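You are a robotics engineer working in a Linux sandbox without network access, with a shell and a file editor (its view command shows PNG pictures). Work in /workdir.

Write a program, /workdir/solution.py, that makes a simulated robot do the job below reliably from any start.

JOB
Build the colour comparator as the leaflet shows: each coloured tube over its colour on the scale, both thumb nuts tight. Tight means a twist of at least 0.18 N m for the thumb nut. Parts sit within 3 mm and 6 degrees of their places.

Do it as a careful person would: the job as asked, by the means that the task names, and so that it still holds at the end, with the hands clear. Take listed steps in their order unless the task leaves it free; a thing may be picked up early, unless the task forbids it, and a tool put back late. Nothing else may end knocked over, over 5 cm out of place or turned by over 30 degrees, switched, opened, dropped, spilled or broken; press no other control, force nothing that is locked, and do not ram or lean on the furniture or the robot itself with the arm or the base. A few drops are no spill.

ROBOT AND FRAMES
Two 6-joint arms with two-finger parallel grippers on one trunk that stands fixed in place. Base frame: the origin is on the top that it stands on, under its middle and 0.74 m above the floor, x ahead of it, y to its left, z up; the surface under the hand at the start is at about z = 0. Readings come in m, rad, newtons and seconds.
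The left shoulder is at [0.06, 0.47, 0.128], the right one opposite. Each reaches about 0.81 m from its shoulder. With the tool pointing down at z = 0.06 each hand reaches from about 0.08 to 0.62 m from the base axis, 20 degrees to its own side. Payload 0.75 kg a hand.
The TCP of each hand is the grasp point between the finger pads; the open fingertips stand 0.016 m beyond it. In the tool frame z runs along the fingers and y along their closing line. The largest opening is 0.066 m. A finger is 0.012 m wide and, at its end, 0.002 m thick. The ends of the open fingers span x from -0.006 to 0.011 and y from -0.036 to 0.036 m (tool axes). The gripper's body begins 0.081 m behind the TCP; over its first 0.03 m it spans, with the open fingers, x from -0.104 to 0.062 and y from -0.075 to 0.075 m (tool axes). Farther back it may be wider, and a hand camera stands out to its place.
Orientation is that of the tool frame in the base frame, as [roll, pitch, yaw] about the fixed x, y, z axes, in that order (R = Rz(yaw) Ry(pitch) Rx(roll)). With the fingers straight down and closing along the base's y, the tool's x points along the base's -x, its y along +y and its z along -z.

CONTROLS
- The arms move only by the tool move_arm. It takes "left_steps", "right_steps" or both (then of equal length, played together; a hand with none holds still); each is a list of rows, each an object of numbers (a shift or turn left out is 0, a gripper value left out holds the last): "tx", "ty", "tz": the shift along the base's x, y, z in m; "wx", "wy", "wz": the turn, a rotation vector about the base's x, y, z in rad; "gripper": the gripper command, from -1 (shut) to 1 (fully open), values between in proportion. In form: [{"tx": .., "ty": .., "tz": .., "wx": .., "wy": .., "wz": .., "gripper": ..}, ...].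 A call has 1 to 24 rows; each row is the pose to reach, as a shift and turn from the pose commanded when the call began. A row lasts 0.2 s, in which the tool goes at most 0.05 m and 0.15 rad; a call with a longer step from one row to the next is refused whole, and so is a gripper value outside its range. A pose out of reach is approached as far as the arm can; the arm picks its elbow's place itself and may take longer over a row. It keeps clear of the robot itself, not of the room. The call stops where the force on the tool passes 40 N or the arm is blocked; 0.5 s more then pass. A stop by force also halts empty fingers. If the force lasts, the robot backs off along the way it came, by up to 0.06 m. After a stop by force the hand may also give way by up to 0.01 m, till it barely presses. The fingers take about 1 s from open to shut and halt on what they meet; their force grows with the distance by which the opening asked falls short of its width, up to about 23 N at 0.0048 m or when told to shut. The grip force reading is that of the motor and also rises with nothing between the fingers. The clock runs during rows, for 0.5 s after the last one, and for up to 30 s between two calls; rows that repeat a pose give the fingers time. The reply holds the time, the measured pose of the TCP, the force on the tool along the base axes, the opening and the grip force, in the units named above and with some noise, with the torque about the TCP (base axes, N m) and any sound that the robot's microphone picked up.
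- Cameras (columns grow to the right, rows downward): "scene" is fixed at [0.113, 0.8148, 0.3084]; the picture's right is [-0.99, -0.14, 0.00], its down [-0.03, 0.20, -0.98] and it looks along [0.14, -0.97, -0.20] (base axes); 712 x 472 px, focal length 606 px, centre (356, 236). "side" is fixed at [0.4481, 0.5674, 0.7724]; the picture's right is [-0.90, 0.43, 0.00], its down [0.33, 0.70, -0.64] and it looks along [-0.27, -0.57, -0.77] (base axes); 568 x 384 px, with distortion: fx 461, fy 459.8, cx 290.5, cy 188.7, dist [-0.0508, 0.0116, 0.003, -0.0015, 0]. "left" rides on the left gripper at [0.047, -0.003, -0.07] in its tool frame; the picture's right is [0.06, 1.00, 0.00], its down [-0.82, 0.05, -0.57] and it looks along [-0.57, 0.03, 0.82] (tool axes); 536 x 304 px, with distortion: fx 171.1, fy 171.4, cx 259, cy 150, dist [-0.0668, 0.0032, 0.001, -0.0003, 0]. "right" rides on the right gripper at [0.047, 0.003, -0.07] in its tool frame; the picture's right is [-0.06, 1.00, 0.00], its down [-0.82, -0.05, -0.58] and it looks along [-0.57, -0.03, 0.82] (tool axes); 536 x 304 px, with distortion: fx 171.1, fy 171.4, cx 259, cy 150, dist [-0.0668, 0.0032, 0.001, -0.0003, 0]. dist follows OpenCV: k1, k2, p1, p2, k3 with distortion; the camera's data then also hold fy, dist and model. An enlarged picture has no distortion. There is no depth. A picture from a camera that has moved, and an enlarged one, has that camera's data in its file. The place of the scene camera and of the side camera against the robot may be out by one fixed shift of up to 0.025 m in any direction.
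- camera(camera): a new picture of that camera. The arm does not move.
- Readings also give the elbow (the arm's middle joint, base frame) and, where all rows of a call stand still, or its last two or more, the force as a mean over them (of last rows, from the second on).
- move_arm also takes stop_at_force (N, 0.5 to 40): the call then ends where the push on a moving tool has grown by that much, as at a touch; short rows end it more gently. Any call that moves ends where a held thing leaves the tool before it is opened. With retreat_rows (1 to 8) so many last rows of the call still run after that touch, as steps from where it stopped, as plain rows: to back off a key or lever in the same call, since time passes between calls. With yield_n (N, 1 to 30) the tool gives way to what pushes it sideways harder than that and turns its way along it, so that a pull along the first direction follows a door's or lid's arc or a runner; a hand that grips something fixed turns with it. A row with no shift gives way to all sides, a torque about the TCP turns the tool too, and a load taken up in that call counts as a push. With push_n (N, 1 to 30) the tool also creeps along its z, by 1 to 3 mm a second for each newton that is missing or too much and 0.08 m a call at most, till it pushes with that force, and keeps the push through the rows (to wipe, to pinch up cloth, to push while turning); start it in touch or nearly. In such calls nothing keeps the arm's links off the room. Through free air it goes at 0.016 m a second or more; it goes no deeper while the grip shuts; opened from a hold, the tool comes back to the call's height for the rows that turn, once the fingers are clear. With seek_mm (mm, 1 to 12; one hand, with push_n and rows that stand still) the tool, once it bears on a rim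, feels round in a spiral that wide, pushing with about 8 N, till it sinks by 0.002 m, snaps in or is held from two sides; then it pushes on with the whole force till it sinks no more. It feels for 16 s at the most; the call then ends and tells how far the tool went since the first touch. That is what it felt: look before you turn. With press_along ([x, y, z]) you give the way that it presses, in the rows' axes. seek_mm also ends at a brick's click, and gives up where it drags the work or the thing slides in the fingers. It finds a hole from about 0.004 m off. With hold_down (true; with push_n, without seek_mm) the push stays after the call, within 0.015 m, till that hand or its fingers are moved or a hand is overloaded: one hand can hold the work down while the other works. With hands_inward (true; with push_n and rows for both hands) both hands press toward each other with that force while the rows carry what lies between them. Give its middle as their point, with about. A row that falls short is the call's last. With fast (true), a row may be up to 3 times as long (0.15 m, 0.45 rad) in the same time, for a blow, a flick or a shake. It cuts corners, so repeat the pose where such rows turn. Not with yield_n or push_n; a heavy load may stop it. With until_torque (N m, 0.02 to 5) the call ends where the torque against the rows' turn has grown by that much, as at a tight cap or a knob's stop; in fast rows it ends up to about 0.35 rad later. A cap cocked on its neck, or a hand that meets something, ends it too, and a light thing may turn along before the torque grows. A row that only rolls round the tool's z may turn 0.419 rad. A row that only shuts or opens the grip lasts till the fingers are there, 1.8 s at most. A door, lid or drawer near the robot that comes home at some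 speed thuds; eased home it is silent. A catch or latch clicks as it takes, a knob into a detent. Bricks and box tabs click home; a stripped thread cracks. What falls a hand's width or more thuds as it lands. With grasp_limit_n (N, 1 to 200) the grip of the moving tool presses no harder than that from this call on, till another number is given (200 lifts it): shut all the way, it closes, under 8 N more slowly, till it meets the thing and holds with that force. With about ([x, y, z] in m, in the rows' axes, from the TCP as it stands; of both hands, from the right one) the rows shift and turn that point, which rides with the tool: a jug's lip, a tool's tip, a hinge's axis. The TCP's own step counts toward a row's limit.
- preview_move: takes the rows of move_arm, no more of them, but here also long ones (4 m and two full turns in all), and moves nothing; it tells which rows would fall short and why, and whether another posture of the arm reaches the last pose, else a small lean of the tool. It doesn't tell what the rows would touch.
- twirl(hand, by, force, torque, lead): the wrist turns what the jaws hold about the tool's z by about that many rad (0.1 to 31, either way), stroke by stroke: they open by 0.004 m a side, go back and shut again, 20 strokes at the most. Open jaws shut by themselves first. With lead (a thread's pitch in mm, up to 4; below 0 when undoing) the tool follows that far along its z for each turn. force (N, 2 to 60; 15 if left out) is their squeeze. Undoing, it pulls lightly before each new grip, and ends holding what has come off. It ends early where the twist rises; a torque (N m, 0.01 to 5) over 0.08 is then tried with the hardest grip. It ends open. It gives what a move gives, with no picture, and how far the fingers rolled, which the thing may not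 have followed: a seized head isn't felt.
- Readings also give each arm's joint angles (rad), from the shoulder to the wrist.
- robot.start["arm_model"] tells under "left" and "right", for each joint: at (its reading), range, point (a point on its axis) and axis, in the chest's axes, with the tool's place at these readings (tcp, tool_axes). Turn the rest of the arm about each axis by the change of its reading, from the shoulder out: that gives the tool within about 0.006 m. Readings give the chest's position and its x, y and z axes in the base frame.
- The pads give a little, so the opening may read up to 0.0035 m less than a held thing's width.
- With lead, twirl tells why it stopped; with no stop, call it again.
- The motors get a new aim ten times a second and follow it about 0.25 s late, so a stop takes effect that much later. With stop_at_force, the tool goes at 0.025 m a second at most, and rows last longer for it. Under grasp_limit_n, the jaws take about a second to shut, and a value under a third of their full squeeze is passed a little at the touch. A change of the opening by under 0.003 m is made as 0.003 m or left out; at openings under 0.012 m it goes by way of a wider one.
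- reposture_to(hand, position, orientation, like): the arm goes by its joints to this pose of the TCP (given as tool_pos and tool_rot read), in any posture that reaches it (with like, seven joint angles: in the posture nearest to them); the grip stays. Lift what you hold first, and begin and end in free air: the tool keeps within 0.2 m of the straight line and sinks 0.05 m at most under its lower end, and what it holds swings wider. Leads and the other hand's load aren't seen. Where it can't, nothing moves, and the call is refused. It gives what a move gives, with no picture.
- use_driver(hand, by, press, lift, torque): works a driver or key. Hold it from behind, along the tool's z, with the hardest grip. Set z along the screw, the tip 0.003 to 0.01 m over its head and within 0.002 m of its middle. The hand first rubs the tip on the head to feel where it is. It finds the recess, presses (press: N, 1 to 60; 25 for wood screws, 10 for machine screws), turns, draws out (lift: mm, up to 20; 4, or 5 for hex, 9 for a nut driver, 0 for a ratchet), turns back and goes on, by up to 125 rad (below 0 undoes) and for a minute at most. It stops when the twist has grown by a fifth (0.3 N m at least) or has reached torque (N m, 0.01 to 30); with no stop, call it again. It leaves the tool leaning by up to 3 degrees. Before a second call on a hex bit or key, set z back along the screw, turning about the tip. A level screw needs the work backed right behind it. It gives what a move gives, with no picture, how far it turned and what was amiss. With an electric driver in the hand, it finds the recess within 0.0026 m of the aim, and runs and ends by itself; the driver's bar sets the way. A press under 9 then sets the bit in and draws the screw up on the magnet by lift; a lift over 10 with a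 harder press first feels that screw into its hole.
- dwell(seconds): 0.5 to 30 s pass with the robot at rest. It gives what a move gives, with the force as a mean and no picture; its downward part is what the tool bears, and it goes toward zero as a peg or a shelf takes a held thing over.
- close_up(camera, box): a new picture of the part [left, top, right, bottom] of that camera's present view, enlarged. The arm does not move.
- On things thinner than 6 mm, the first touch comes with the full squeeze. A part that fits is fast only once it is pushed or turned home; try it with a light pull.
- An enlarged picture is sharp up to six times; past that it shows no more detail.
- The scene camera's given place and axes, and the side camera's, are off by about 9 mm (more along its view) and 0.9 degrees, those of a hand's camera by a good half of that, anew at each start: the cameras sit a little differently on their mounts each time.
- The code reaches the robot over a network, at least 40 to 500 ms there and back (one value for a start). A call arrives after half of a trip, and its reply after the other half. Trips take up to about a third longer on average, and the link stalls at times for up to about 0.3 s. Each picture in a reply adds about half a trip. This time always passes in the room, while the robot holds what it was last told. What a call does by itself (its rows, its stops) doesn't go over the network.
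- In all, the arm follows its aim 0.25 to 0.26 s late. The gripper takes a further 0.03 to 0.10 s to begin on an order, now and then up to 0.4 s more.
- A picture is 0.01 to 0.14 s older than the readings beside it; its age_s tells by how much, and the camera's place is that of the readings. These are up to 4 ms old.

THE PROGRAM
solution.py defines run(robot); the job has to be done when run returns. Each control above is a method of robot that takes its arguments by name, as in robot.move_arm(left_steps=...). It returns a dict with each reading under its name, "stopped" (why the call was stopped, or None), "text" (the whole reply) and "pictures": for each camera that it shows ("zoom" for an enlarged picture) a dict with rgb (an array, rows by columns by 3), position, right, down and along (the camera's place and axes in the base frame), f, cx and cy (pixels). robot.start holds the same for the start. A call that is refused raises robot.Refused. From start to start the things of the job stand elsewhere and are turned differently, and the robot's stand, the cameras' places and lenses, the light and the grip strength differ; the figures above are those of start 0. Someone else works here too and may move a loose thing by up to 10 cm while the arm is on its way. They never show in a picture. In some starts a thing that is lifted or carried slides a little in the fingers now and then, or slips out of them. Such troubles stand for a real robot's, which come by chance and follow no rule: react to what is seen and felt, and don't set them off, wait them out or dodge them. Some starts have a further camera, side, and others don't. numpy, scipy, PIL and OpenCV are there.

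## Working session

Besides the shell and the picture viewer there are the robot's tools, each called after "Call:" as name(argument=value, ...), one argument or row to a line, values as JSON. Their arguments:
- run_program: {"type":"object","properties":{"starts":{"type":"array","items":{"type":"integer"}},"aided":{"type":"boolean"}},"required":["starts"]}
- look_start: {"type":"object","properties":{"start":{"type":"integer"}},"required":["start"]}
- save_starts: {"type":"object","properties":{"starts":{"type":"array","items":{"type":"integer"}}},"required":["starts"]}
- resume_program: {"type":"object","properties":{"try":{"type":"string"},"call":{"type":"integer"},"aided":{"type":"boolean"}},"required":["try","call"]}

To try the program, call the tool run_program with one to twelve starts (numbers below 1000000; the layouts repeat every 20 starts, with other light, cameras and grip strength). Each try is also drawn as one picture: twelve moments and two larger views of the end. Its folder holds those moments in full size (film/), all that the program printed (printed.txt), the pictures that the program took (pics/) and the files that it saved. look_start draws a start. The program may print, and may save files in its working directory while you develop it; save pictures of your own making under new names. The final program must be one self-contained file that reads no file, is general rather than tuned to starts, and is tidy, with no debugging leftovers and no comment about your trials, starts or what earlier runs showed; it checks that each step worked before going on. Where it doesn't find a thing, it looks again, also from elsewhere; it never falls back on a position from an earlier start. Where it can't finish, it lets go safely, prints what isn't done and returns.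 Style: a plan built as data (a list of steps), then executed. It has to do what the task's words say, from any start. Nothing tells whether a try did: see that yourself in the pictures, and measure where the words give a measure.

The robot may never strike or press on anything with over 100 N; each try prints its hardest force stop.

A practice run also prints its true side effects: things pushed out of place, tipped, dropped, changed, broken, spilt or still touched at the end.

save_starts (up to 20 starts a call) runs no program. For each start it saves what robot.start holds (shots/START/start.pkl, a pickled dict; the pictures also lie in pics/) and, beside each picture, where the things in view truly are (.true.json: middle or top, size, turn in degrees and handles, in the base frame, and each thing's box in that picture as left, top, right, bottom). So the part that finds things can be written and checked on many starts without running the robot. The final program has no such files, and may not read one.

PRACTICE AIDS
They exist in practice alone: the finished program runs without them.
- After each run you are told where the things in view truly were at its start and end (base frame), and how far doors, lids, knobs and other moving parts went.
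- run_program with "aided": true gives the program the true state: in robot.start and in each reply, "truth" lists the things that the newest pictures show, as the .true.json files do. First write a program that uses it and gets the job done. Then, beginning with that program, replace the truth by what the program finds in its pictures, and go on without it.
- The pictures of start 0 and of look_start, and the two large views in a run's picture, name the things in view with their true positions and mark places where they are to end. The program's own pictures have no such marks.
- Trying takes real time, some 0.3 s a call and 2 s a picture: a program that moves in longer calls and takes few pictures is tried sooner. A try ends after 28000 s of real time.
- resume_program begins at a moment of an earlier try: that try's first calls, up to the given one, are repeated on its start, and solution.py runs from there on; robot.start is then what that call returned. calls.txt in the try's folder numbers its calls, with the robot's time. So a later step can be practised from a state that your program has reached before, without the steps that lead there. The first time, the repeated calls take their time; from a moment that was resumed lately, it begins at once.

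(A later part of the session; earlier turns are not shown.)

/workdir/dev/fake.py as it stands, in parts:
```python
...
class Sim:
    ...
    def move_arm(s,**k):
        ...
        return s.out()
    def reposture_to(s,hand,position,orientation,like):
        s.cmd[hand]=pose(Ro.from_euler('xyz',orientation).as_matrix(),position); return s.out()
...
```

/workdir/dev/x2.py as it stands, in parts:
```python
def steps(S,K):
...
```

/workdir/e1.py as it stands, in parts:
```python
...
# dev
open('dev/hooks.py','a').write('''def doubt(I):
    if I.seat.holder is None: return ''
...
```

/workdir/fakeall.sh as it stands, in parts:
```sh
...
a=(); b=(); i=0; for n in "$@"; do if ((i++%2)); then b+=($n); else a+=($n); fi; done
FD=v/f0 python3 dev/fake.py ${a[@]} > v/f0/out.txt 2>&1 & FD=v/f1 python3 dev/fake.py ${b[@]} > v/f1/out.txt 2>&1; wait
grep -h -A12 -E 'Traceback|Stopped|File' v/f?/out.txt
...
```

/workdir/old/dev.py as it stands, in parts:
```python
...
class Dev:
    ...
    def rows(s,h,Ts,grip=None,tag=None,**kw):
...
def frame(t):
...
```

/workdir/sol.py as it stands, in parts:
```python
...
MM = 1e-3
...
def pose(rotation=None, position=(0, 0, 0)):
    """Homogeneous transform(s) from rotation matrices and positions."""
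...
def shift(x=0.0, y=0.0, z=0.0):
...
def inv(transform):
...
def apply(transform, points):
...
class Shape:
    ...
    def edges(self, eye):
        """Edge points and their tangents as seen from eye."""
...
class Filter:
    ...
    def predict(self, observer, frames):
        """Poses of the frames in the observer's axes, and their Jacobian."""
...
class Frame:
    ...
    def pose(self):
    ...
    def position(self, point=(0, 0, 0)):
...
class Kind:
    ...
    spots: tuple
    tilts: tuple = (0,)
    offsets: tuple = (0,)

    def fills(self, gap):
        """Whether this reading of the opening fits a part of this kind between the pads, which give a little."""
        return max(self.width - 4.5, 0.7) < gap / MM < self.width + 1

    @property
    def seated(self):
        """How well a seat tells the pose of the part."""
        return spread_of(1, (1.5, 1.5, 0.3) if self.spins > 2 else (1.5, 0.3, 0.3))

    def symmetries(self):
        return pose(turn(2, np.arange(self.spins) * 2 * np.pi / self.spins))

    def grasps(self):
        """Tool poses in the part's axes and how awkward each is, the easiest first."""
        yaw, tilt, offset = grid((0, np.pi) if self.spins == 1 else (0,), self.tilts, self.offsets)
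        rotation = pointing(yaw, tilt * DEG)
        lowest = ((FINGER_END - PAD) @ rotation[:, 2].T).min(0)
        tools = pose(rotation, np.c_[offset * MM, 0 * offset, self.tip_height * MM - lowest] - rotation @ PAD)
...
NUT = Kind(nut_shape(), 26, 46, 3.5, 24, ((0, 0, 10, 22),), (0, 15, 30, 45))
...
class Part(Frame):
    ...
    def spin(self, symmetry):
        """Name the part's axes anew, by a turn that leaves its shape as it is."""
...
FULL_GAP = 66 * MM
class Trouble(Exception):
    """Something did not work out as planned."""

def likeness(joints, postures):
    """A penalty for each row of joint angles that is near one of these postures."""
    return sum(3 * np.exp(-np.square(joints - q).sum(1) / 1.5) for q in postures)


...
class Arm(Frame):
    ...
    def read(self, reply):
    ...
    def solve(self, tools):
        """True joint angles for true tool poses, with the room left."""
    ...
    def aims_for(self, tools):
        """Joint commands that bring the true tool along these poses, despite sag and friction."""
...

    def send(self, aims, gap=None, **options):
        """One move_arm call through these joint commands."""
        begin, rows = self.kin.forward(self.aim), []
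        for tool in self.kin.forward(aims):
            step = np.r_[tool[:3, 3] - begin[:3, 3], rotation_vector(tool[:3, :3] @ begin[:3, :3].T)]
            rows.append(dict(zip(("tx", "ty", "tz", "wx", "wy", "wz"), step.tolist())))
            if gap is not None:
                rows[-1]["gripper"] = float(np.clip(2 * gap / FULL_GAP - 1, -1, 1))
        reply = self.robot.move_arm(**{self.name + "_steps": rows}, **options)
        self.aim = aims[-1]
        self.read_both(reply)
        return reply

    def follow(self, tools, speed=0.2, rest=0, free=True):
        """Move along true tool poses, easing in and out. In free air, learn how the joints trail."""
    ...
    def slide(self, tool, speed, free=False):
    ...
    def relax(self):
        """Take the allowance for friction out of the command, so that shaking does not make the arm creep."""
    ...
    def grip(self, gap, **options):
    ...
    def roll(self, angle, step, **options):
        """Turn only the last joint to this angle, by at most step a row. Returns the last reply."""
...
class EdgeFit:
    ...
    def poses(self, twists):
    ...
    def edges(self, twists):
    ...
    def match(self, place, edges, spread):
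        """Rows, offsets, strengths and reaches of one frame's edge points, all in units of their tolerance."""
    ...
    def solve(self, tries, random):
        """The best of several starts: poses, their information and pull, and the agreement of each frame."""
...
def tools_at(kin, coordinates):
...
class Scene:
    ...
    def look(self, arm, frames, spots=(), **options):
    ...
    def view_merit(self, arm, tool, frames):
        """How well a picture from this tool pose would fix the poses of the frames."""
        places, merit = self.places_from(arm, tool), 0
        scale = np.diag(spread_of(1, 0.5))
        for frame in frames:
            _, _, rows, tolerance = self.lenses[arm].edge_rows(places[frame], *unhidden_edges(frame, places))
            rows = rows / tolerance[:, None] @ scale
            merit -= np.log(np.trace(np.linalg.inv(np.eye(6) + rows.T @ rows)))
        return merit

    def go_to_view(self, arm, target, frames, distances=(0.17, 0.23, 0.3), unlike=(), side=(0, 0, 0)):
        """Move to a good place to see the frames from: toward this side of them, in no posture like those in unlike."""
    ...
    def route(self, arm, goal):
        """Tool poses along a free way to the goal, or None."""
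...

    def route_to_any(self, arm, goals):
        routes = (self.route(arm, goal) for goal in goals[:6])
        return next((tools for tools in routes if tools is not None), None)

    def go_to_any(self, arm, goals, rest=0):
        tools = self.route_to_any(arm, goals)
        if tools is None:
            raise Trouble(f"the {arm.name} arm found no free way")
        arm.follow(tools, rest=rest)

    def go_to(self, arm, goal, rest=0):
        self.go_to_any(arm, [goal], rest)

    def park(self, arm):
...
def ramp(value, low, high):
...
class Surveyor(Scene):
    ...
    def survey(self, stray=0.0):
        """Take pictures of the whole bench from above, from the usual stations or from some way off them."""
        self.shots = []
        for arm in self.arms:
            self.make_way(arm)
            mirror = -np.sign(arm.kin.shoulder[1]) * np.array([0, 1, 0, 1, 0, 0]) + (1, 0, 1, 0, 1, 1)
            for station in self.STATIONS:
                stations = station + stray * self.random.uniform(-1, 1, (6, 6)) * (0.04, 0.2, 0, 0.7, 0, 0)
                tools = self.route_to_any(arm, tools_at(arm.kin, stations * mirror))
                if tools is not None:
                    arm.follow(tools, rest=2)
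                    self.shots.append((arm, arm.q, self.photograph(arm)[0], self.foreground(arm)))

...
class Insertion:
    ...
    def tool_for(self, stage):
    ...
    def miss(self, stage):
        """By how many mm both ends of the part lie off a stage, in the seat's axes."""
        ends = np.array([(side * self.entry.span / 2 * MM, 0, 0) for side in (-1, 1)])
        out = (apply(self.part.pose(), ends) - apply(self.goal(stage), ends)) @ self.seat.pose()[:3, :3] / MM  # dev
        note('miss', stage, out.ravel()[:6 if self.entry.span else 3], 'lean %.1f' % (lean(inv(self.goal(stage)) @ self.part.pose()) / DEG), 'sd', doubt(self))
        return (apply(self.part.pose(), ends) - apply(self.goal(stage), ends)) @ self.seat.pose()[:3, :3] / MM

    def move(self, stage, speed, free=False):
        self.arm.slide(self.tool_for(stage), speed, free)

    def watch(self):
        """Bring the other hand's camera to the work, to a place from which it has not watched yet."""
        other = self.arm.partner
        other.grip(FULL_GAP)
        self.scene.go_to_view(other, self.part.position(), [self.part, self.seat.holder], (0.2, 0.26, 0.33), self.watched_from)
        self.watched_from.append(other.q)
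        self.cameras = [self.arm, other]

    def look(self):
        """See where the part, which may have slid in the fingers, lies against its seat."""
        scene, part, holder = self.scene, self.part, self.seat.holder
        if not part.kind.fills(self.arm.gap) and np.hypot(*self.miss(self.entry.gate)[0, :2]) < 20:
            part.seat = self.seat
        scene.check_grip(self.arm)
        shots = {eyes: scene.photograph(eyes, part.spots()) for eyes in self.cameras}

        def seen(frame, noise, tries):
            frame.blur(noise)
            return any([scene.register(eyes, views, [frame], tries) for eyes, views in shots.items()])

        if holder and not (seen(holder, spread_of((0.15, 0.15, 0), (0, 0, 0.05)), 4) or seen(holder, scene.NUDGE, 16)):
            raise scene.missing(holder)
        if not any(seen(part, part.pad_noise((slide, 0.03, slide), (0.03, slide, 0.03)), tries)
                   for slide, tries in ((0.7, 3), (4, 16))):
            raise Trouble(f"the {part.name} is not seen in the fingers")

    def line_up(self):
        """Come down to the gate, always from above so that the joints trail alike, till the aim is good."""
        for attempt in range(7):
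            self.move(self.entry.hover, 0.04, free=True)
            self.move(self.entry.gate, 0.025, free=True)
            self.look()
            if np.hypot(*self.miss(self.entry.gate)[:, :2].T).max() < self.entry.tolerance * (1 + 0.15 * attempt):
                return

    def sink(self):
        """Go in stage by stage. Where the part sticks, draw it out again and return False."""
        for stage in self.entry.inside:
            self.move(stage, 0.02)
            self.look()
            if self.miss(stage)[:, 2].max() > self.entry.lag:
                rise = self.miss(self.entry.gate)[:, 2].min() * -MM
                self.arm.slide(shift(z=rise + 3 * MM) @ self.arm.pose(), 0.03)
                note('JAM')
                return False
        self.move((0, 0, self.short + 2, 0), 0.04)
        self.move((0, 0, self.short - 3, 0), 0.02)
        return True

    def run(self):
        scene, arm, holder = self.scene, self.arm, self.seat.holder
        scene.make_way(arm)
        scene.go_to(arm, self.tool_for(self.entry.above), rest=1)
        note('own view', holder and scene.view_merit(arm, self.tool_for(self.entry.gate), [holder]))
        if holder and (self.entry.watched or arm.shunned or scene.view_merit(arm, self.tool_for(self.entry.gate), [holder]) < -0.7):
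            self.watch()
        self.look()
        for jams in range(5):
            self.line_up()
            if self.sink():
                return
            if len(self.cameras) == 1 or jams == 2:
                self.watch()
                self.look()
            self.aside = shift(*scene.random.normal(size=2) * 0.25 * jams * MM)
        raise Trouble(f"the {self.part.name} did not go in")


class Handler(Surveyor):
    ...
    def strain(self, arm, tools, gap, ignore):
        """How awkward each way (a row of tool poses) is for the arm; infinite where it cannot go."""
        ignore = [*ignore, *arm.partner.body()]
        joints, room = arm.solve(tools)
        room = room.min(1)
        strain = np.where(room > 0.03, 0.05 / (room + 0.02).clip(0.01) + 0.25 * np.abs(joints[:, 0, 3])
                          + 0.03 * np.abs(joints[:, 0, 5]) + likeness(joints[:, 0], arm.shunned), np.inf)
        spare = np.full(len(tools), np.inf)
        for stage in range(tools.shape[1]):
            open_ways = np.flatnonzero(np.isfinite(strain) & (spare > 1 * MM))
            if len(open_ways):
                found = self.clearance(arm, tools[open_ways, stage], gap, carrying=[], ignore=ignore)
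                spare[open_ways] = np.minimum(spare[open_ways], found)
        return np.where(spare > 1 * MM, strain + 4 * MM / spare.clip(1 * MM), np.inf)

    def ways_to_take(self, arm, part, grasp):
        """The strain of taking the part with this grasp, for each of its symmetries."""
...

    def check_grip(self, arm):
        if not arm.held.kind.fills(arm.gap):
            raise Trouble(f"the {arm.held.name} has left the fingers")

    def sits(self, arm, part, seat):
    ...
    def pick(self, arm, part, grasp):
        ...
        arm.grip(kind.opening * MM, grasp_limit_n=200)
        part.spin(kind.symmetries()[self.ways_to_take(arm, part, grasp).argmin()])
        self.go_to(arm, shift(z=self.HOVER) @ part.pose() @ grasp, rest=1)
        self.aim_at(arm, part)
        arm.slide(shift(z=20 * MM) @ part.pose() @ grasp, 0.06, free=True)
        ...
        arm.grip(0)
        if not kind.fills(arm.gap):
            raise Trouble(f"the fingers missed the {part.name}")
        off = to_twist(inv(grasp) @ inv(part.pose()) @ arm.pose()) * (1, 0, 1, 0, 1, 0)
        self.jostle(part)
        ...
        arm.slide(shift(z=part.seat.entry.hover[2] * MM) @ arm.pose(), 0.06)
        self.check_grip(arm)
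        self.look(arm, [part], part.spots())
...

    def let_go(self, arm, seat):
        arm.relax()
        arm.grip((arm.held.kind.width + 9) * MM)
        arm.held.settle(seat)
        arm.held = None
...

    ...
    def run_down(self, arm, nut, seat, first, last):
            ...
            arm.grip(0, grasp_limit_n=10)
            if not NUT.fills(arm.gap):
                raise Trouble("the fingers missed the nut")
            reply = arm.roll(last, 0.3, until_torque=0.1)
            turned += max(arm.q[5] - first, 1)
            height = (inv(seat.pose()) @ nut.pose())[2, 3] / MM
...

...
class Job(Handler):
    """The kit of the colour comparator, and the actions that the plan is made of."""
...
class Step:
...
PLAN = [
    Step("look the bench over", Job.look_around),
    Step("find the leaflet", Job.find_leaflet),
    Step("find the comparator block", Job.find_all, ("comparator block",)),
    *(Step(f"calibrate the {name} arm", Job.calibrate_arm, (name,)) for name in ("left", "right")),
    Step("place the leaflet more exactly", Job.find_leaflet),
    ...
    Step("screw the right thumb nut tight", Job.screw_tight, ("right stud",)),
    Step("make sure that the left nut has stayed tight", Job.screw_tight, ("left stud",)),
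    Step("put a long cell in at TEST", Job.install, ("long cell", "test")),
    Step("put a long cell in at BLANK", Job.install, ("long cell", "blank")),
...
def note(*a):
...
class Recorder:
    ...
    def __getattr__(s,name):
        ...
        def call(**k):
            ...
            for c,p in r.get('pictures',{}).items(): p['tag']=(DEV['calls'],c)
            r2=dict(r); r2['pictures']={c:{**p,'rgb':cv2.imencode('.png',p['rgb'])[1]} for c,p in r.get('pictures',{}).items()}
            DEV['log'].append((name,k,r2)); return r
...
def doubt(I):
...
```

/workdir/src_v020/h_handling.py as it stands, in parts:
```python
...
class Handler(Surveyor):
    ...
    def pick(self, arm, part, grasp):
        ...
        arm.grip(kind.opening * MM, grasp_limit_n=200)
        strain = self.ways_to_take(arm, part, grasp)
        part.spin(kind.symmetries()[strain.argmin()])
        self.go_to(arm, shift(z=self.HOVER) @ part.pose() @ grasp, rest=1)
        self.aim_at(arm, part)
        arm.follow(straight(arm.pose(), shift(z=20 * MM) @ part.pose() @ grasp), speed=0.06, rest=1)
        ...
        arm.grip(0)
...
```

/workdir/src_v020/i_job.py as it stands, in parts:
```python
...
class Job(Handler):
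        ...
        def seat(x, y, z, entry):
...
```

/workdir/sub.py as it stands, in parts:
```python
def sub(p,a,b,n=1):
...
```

```bash
cd /workdir && cat > /tmp/ed.py <<'EOF'
import sys; sys.path.insert(0,'/workdir')
from sub import sub
A,F,G,H,J='src/d_arm.py','src/f_scene.py','src/g_survey.py','src/h_handling.py','src/i_job.py'
sub(A,'''def likeness(''','''class NoWay(Trouble):
    """An arm has stayed where it was, for want of a free way."""


def likeness(''')
sub(A,'''    def send(self, aims, gap=None, **options):
        """One move_arm call through these joint commands."""
        begin, rows''','''    def steps(self, aims, gap=None):
        """The argument of a call that leads through these joint commands."""
        begin, rows''')
sub(A,'''        reply = self.robot.move_arm(**{self.name + "_steps": rows}, **options)
''','''        return {self.name + "_steps": rows}

    def accepts(self, tools):
        """Whether the robot's own guard would let the arm pass along these true tool poses."""
        tools = tools[np.unique(np.linspace(len(tools) - 1, 0, 24).astype(int))]
        with suppress(self.robot.Refused):
            return "would meet" not in self.robot.preview_move(**self.steps(self.aims_for(tools)[0]))["text"]
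        return True

    def send(self, aims, gap=None, **options):
        reply = self.robot.move_arm(**self.steps(aims, gap), **options)
''')
sub(F,'''    def route_to_any(self, arm, goals):
        routes = (self.route(arm, goal) for goal in goals[:6])
        return next((tools for tools in routes if tools is not None), None)

    def go_to_any(self, arm, goals, rest=0):
        tools = self.route_to_any(arm, goals)
        if tools is None:
            raise Trouble(f"the {arm.name} arm found no free way")
        arm.follow(tools, rest=rest)

    def go_to(self, arm, goal, rest=0):
        self.go_to_any(arm, [goal], rest)
''','''    def go_to_any(self, arm, goals, rest=0, depth=0):
        """Go to the first goal that has a free way, with room to sink on by depth. Returns its index."""
        for index, goal in enumerate(goals[:8]):
            tools = self.route(arm, goal)
            if tools is not None and arm.accepts(np.vstack([tools, [shift(z=-depth) @ goal]])):
                arm.follow(tools, rest=rest)
                return index
            note('no way', tools is not None and 'refused')
            arm.shunned.append(arm.solve(goal)[0])
        raise NoWay(f"the {arm.name} arm found no free way")

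    def go_to(self, arm, goal, rest=0):
        self.go_to_any(arm, [goal], rest)
''')
sub(F,'''            merit -= np.log(np.trace(np.linalg.inv(np.eye(6) + rows.T @ rows)))
''','''            doubt = np.diag(np.linalg.inv(np.eye(6) + rows.T @ rows))
            merit -= np.log(doubt[:2].sum() if isinstance(frame, Part) and frame.kind.round else doubt.sum())
''')
sub('src/c_parts.py','''    @property
    def seated(self):''','''    @property
    def round(self):
        return self.spins > 2

    @property
    def seated(self):''')
sub('src/c_parts.py','if self.spins > 2 else','if self.round else')
sub(G,'''                tools = self.route_to_any(arm, tools_at(arm.kin, stations * mirror))
                if tools is not None:
                    arm.follow(tools, rest=2)
''','''                with suppress(NoWay):
                    self.go_to_any(arm, tools_at(arm.kin, stations * mirror), rest=2)
''')
sub(H,'''        """Bring the other hand's camera to the work, to a place from which it has not watched yet."""
        other = self.arm.partner
        other.grip(FULL_GAP)
        self.scene.go_to_view(other, self.part.position(), [self.part, self.seat.holder], (0.2, 0.26, 0.33), self.watched_from)
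        self.watched_from.append(other.q)
        self.cameras = [self.arm, other]
''','''        """Look with the other hand's camera too, from a place where it has not been yet."""
        other = self.arm.partner
        if self.seat.holder:
            other.grip(FULL_GAP)
            with suppress(NoWay):
                self.scene.go_to_view(other, self.part.position(), [self.part, self.seat.holder], (0.2, 0.26, 0.33), self.watched_from)
                self.cameras = [self.arm, other]
        self.watched_from.append(other.q)
        self.look()
''')
sub(H,'''    def move(self, stage, speed, free=False):
        self.arm.slide(self.tool_for(stage), speed, free)
''','''    def doubt(self):
        """The standard deviation, in mm, of where the part lies across the seat."""
        estimator = self.scene.filter
        _, jacobian = estimator.predict(self.seat.holder or self.arm, [self.part])
        return np.sqrt(np.linalg.eigvalsh(jacobian[:2] @ estimator.cov @ jacobian[:2].T).max()) / MM

    def move(self, stage, speed, free=False):
        self.arm.slide(self.tool_for(stage), speed, free)

    def wiggle(self, stage):
        """Press on toward a stage and a little past it, in a small circle."""
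        angle = np.arange(11) * np.pi / 4
        radius = np.r_[0, np.full(9, 1.2), 0] * MM
        circle = shift(radius * np.cos(angle), radius * np.sin(angle), -5 * MM)
        self.arm.follow(circle @ self.tool_for(stage), 0.02, rest=1, free=False)
''')
sub(H,'''            self.look()
            if np.hypot(*self.miss(self.entry.gate)[:, :2].T).max() <''','''            self.look()
            if self.doubt() > 0.55 and len(self.watched_from) < 3:
                note('doubt', self.doubt())
                self.watch()
            if np.hypot(*self.miss(self.entry.gate)[:, :2].T).max() <''')
sub(H,'''            self.move(stage, 0.02)
            self.look()
            if self.miss(stage)[:, 2].max() > self.entry.lag:
''','''            self.move(stage, 0.02)
            self.look()
            if self.miss(stage)[:, 2].max() > self.entry.lag:
                note('WIGGLE')
                self.wiggle(stage)
                self.look()
            if self.miss(stage)[:, 2].max() > self.entry.lag:
''')
sub(H,'''            self.watch()
        self.look()
        for jams in range(5):''','''            self.watch()
        else:
            self.look()
        for jams in range(5):''')
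sub(H,'''            if len(self.cameras) == 1 or jams == 2:
                self.watch()
                self.look()
''','''            if len(self.cameras) == 1 or jams % 2:
                self.watch()
''')
sub(H,'''        spare = np.full(len(tools), np.inf)
        for stage''','''        from_foot = np.linalg.norm(apply(tools[:, 0], arm.shape.corners)[..., :2] - arm.kin.shoulder[:2], axis=-1).min(1)
        strain += 3 * ramp(-from_foot, -0.125, -0.095)
        spare = np.full(len(tools), np.inf)
        for stage''')
sub(H,'''        part.spin(kind.symmetries()[self.ways_to_take(arm, part, grasp).argmin()])
        self.go_to(arm, shift(z=self.HOVER) @ part.pose() @ grasp, rest=1)
''','''        strain = self.ways_to_take(arm, part, grasp)
        spins = kind.symmetries()[np.argsort(strain)[:np.isfinite(strain).sum()]]
        part.spin(spins[self.go_to_any(arm, shift(z=self.HOVER) @ part.pose() @ spins @ grasp, 1, self.HOVER)])
''')
sub(H,'''            if not NUT.fills(arm.gap):
                raise Trouble("the fingers missed the nut")
            reply = arm.roll(last, 0.3, until_torque=0.1)
''','''            self.check_fingers(arm, nut)
            reply = arm.roll(last, 0.3, until_torque=0.1)
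            self.check_fingers(arm, nut)
''')
sub(H,'''            arm.relax()
            arm.grip(38 * MM)
''','''            self.check_fingers(arm, nut)
            arm.relax()
            arm.grip(38 * MM)
''')
sub(H,'''    def check_grip(self, arm):
        if not arm.held.kind.fills(arm.gap):
            raise Trouble(f"the {arm.held.name} has left the fingers")
''','''    def check_fingers(self, arm, part):
        if not part.kind.fills(arm.gap):
            raise Trouble(f"the {part.name} is not between the fingers")
''')
sub(H,'scene.check_grip(self.arm)','scene.check_fingers(self.arm, part)')
sub(H,'self.check_grip(arm)','self.check_fingers(arm, part)')
sub(H,'''        if not kind.fills(arm.gap):
            raise Trouble(f"the fingers missed the {part.name}")
''','''        self.check_fingers(arm, part)
''')
sub(H,"'sd', doubt(self))","'sd', '%.2f' % self.doubt())")
sub(J,'''    Step("make sure that the left nut has stayed tight", Job.screw_tight, ("left stud",)),
''','')
sub('dev/fake.py','''    def reposture_to(''','''    def preview_move(s,**k): return {'text':'every row is in reach'}
    def reposture_to(''')
sub('dev/hooks.py',"r2=dict(r); r2['pictures']","r2=dict(r); name=='preview_move' and r2.pop('truth',None); r2['pictures']")
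EOF
python3 /tmp/ed.py && cat > build.py <<'EOF'
"""build.py [dev files...]: concatenates src/*.py (and dev files) into solution.py and sol.py; with no argument the clean program"""
import sys,glob,re
parts=sorted(glob.glob('src/*.py'))
base=''.join(open(p).read() for p in parts)
open('sol.py','w').write(base+'\n\n'+open('dev/hooks.py').read())
if sys.argv[1:]:
    text=base+''.join('\n\n'+open('dev/%s.py'%n).read() for n in ['hooks']+sys.argv[1:])
else:
    text=''.join(l for l in base.splitlines(True) if not re.match(r'\s*note\(',l) and not l.rstrip().endswith('# dev'))
compile(text,'solution.py','exec')
open('solution.py','w').write(text)
EOF
python3 - <<'EOF'
s=open('/workdir/src/a_geometry.py').read()
doc='''"""Builds the colour comparator with two arms; PLAN, at the end of this file, lists the steps.

The hand cameras find the things by their edges. One filter keeps their poses together with the
errors of the arms' readings, so every grasp and insertion is aimed by what is seen, and checked.
"""

'''
open('/workdir/src/a_geometry.py','w').write(doc+s)
EOF
python3 build.py && python3 -m pyflakes solution.py; python3 build.py main && ./fakeall.sh $(seq 0 19) | cut -c1-260; grep -c 'no way' v/f?/notes.txt
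```

```text
0: v4 v1 scr/R/1.7@2. red/L/1.5 ora/L/1.4 yel/L/1.5 gre/L/1.5 tea/L15/1.8 blu/L15/1.8 pur/L15/1.9 top/R/1.2@-2. thu/R15/2.0 TL thu/R/2.2 TR lon/L30/1.5 lon/L45/3.6
2: v4 v2 scr/R/1.7@2. red/L30/2.4 ora/L15/2.3 yel/L15/2.1 gre/L15/1.7 tea/L15/1.6 blu/L15/1.6 pur/L/1.5 top/R/1.2@2. thu/R/1.7 TR thu/R15/2.0 TL lon/L15/0.7 lon/L15/0.9
4: v4 v1 scr/R/1.7@2. red/L/1.4 ora/L/1.4 yel/L/1.4 gre/L15/1.6 tea/L15/1.6 blu/L30/2.2 pur/L30/2.3 top/R/1.2@-2. thu/R/1.7 TL thu/R30/3.1 TR lon/R45/2.4 lon/L55/4.1
6: v4 v23 !!no arm can bring the screen to its place!! red/L/0.7 ora/L/0.8 yel/L/0.7 gre/L/0.8 tea/L/0.7 blu/L/0.7 pur/L/0.7 top/L10/3.7@0.58 thu/L30/2.8 TL thu/R30/2.7 !!no arm has room to turn the nut!! lon/L15/0.6 lon/L15/1.0
8: v4 v22 scr/R/1.8@2. red/L/1.4 ora/L/1.4 yel/L/1.4 gre/L/1.5 tea/L15/1.6 blu/L15/1.6 pur/L15/1.9 top/R/1.2@-2. thu/R/1.7 TL thu/R45/3.9 TR lon/L30/1.8 lon/R45/2.8
10: v4 v4 scr/R/1.8@2. red/L/1.5 ora/L/1.4 yel/L/1.4 gre/L/1.4 tea/L/1.3 blu/L/1.3 pur/L/1.3 top/R/1.3@-2. thu/R/1.7 TR thu/R45/4.2 TL lon/L/0.5 lon/L/0.6
12: v4 v7 scr/R/1.7@2. red/L/1.4 ora/L/1.4 yel/L/1.4 gre/L/1.4 tea/L/1.4 blu/L15/1.5 pur/L15/1.5 top/R/1.2@-2. thu/L15/2.0 TL thu/R/1.7 TR lon/L30/1.3 lon/R45/2.6
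14: v4 v3 scr/R/1.8@2. red/L15/2.0 ora/L15/2.5 yel/L15/2.1 gre/L/1.6 tea/L/1.5 blu/L15/1.7 pur/L/1.6 top/R/1.3@2. thu/R/1.7 TR thu/R30/2.7 TL lon/L/0.6 lon/L/0.9
16: v4 v22 scr/R/1.7@2. red/L30/2.5 ora/L30/2.3 yel/L15/2.7 gre/L15/1.7 tea/L15/1.6 blu/L/1.3 pur/L/1.3 top/R/1.3@-2. thu/R/1.7 TR thu/R15/2.0 TL lon/L/0.5 lon/L/0.8
18: v4 v23 scr/R/1.7@2. red/L/1.4 ora/L30/3.1 yel/L/1.3 gre/L/1.4 tea/L/1.3 blu/L/1.3 pur/L30/3.4 top/R/1.2@-2. thu/L/1.7 TL thu/R/1.7 TR lon/L15/0.7 lon/L30/1.7

1: v4 v3 scr/R/1.7@2. red/L/1.4 ora/L/1.4 yel/L/1.4 gre/L/1.4 tea/L/1.5 blu/L15/1.5 pur/L15/1.6 top/R/1.2@-2. thu/R15/2.0 TL thu/R/1.7 TR lon/L30/1.6 lon/R45/2.6
3: v4 v12 scr/R/1.7@2. red/L/1.4 ora/L/1.5 yel/L/1.4 gre/L/1.5 tea/L/1.5 blu/L15/1.7 pur/L15/1.6 top/R/1.2@-2. thu/R15/2.4 TL thu/R/1.7 TR lon/L30/1.3 lon/R45/2.8
5: v4 v22 scr/R30/2.7@-2.27 red/L/1.4 ora/L/1.4 yel/L/1.4 gre/L/1.4 tea/L/1.3 blu/L/1.3 pur/L/1.3 top/R30/2.2@2.27 thu/L30/2.6 TL thu/R/1.7 TL lon/L/0.5 lon/L/0.6
7: v4 v6 scr/R/1.7@2. red/L/1.4 ora/L/1.4 yel/L/1.4 gre/L/1.4 tea/L/1.3 blu/L/1.3 pur/L/1.3 top/R/1.2@-2. thu/L30/2.6 TL thu/R/1.7 TR lon/L15/0.6 lon/L15/0.9
9: v4 v23 scr/R10/1.9@3.36 red/L/1.4 ora/L/1.4 yel/L/1.3 gre/L/1.4 tea/L/1.4 blu/L15/1.5 pur/L15/1.6 top/R/1.2@-2. thu/L/1.8 TL thu/R/1.7 TR lon/L30/1.4 lon/L45/2.9
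11: v4 v2 scr/R/1.7@2. red/L30/2.4 ora/L30/2.4 yel/L15/2.0 gre/L15/1.6 tea/L15/1.6 blu/L/1.4 pur/L/1.4 top/R/1.2@2. thu/R/1.7 TR thu/R45/4.1 TL lon/L/0.5 lon/L/0.6
13: v4 v27 scr/R/1.7@2. red/L30/2.3 ora/L15/1.8 yel/L15/2.0 gre/L15/1.6 tea/L15/1.6 blu/L/1.5 pur/L/1.4 top/R/1.2@-2. thu/R15/2.0 TR thu/R/1.7 TR lon/L15/0.6 lon/L15/0.9
15: v4 v3 scr/R/1.7@2. red/L15/1.8 ora/L15/1.7 yel/L/1.5 gre/L/1.5 tea/L/1.4 blu/L/1.3 pur/L/1.3 top/R/2.2@2. thu/R/1.9 TR thu/L15/2.0 TL lon/L/0.5 lon/L/0.6
17: v4 v7 scr/R10/2.0@3.36 red/L/1.4 ora/L/2.0 yel/L/1.3 gre/L/1.4 tea/L/1.3 blu/L/1.3 pur/L/1.4 top/R/1.4@2. thu/R30/2.7 TL thu/R/1.7 TR lon/L30/1.3 lon/L30/1.6
19: v4 v22 scr/R/1.7@2. red/L15/1.6 ora/L15/1.8 yel/L15/2.1 gre/L15/1.8 tea/L15/1.7 blu/L15/1.6 pur/L15/1.6 top/R/1.2@-2. thu/R/1.8 TR thu/R15/2.0 TR lon/L15/0.7 lon/L30/1.7
v/f0/notes.txt:13
v/f1/notes.txt:11
python3.13: No module named pyflakes
```

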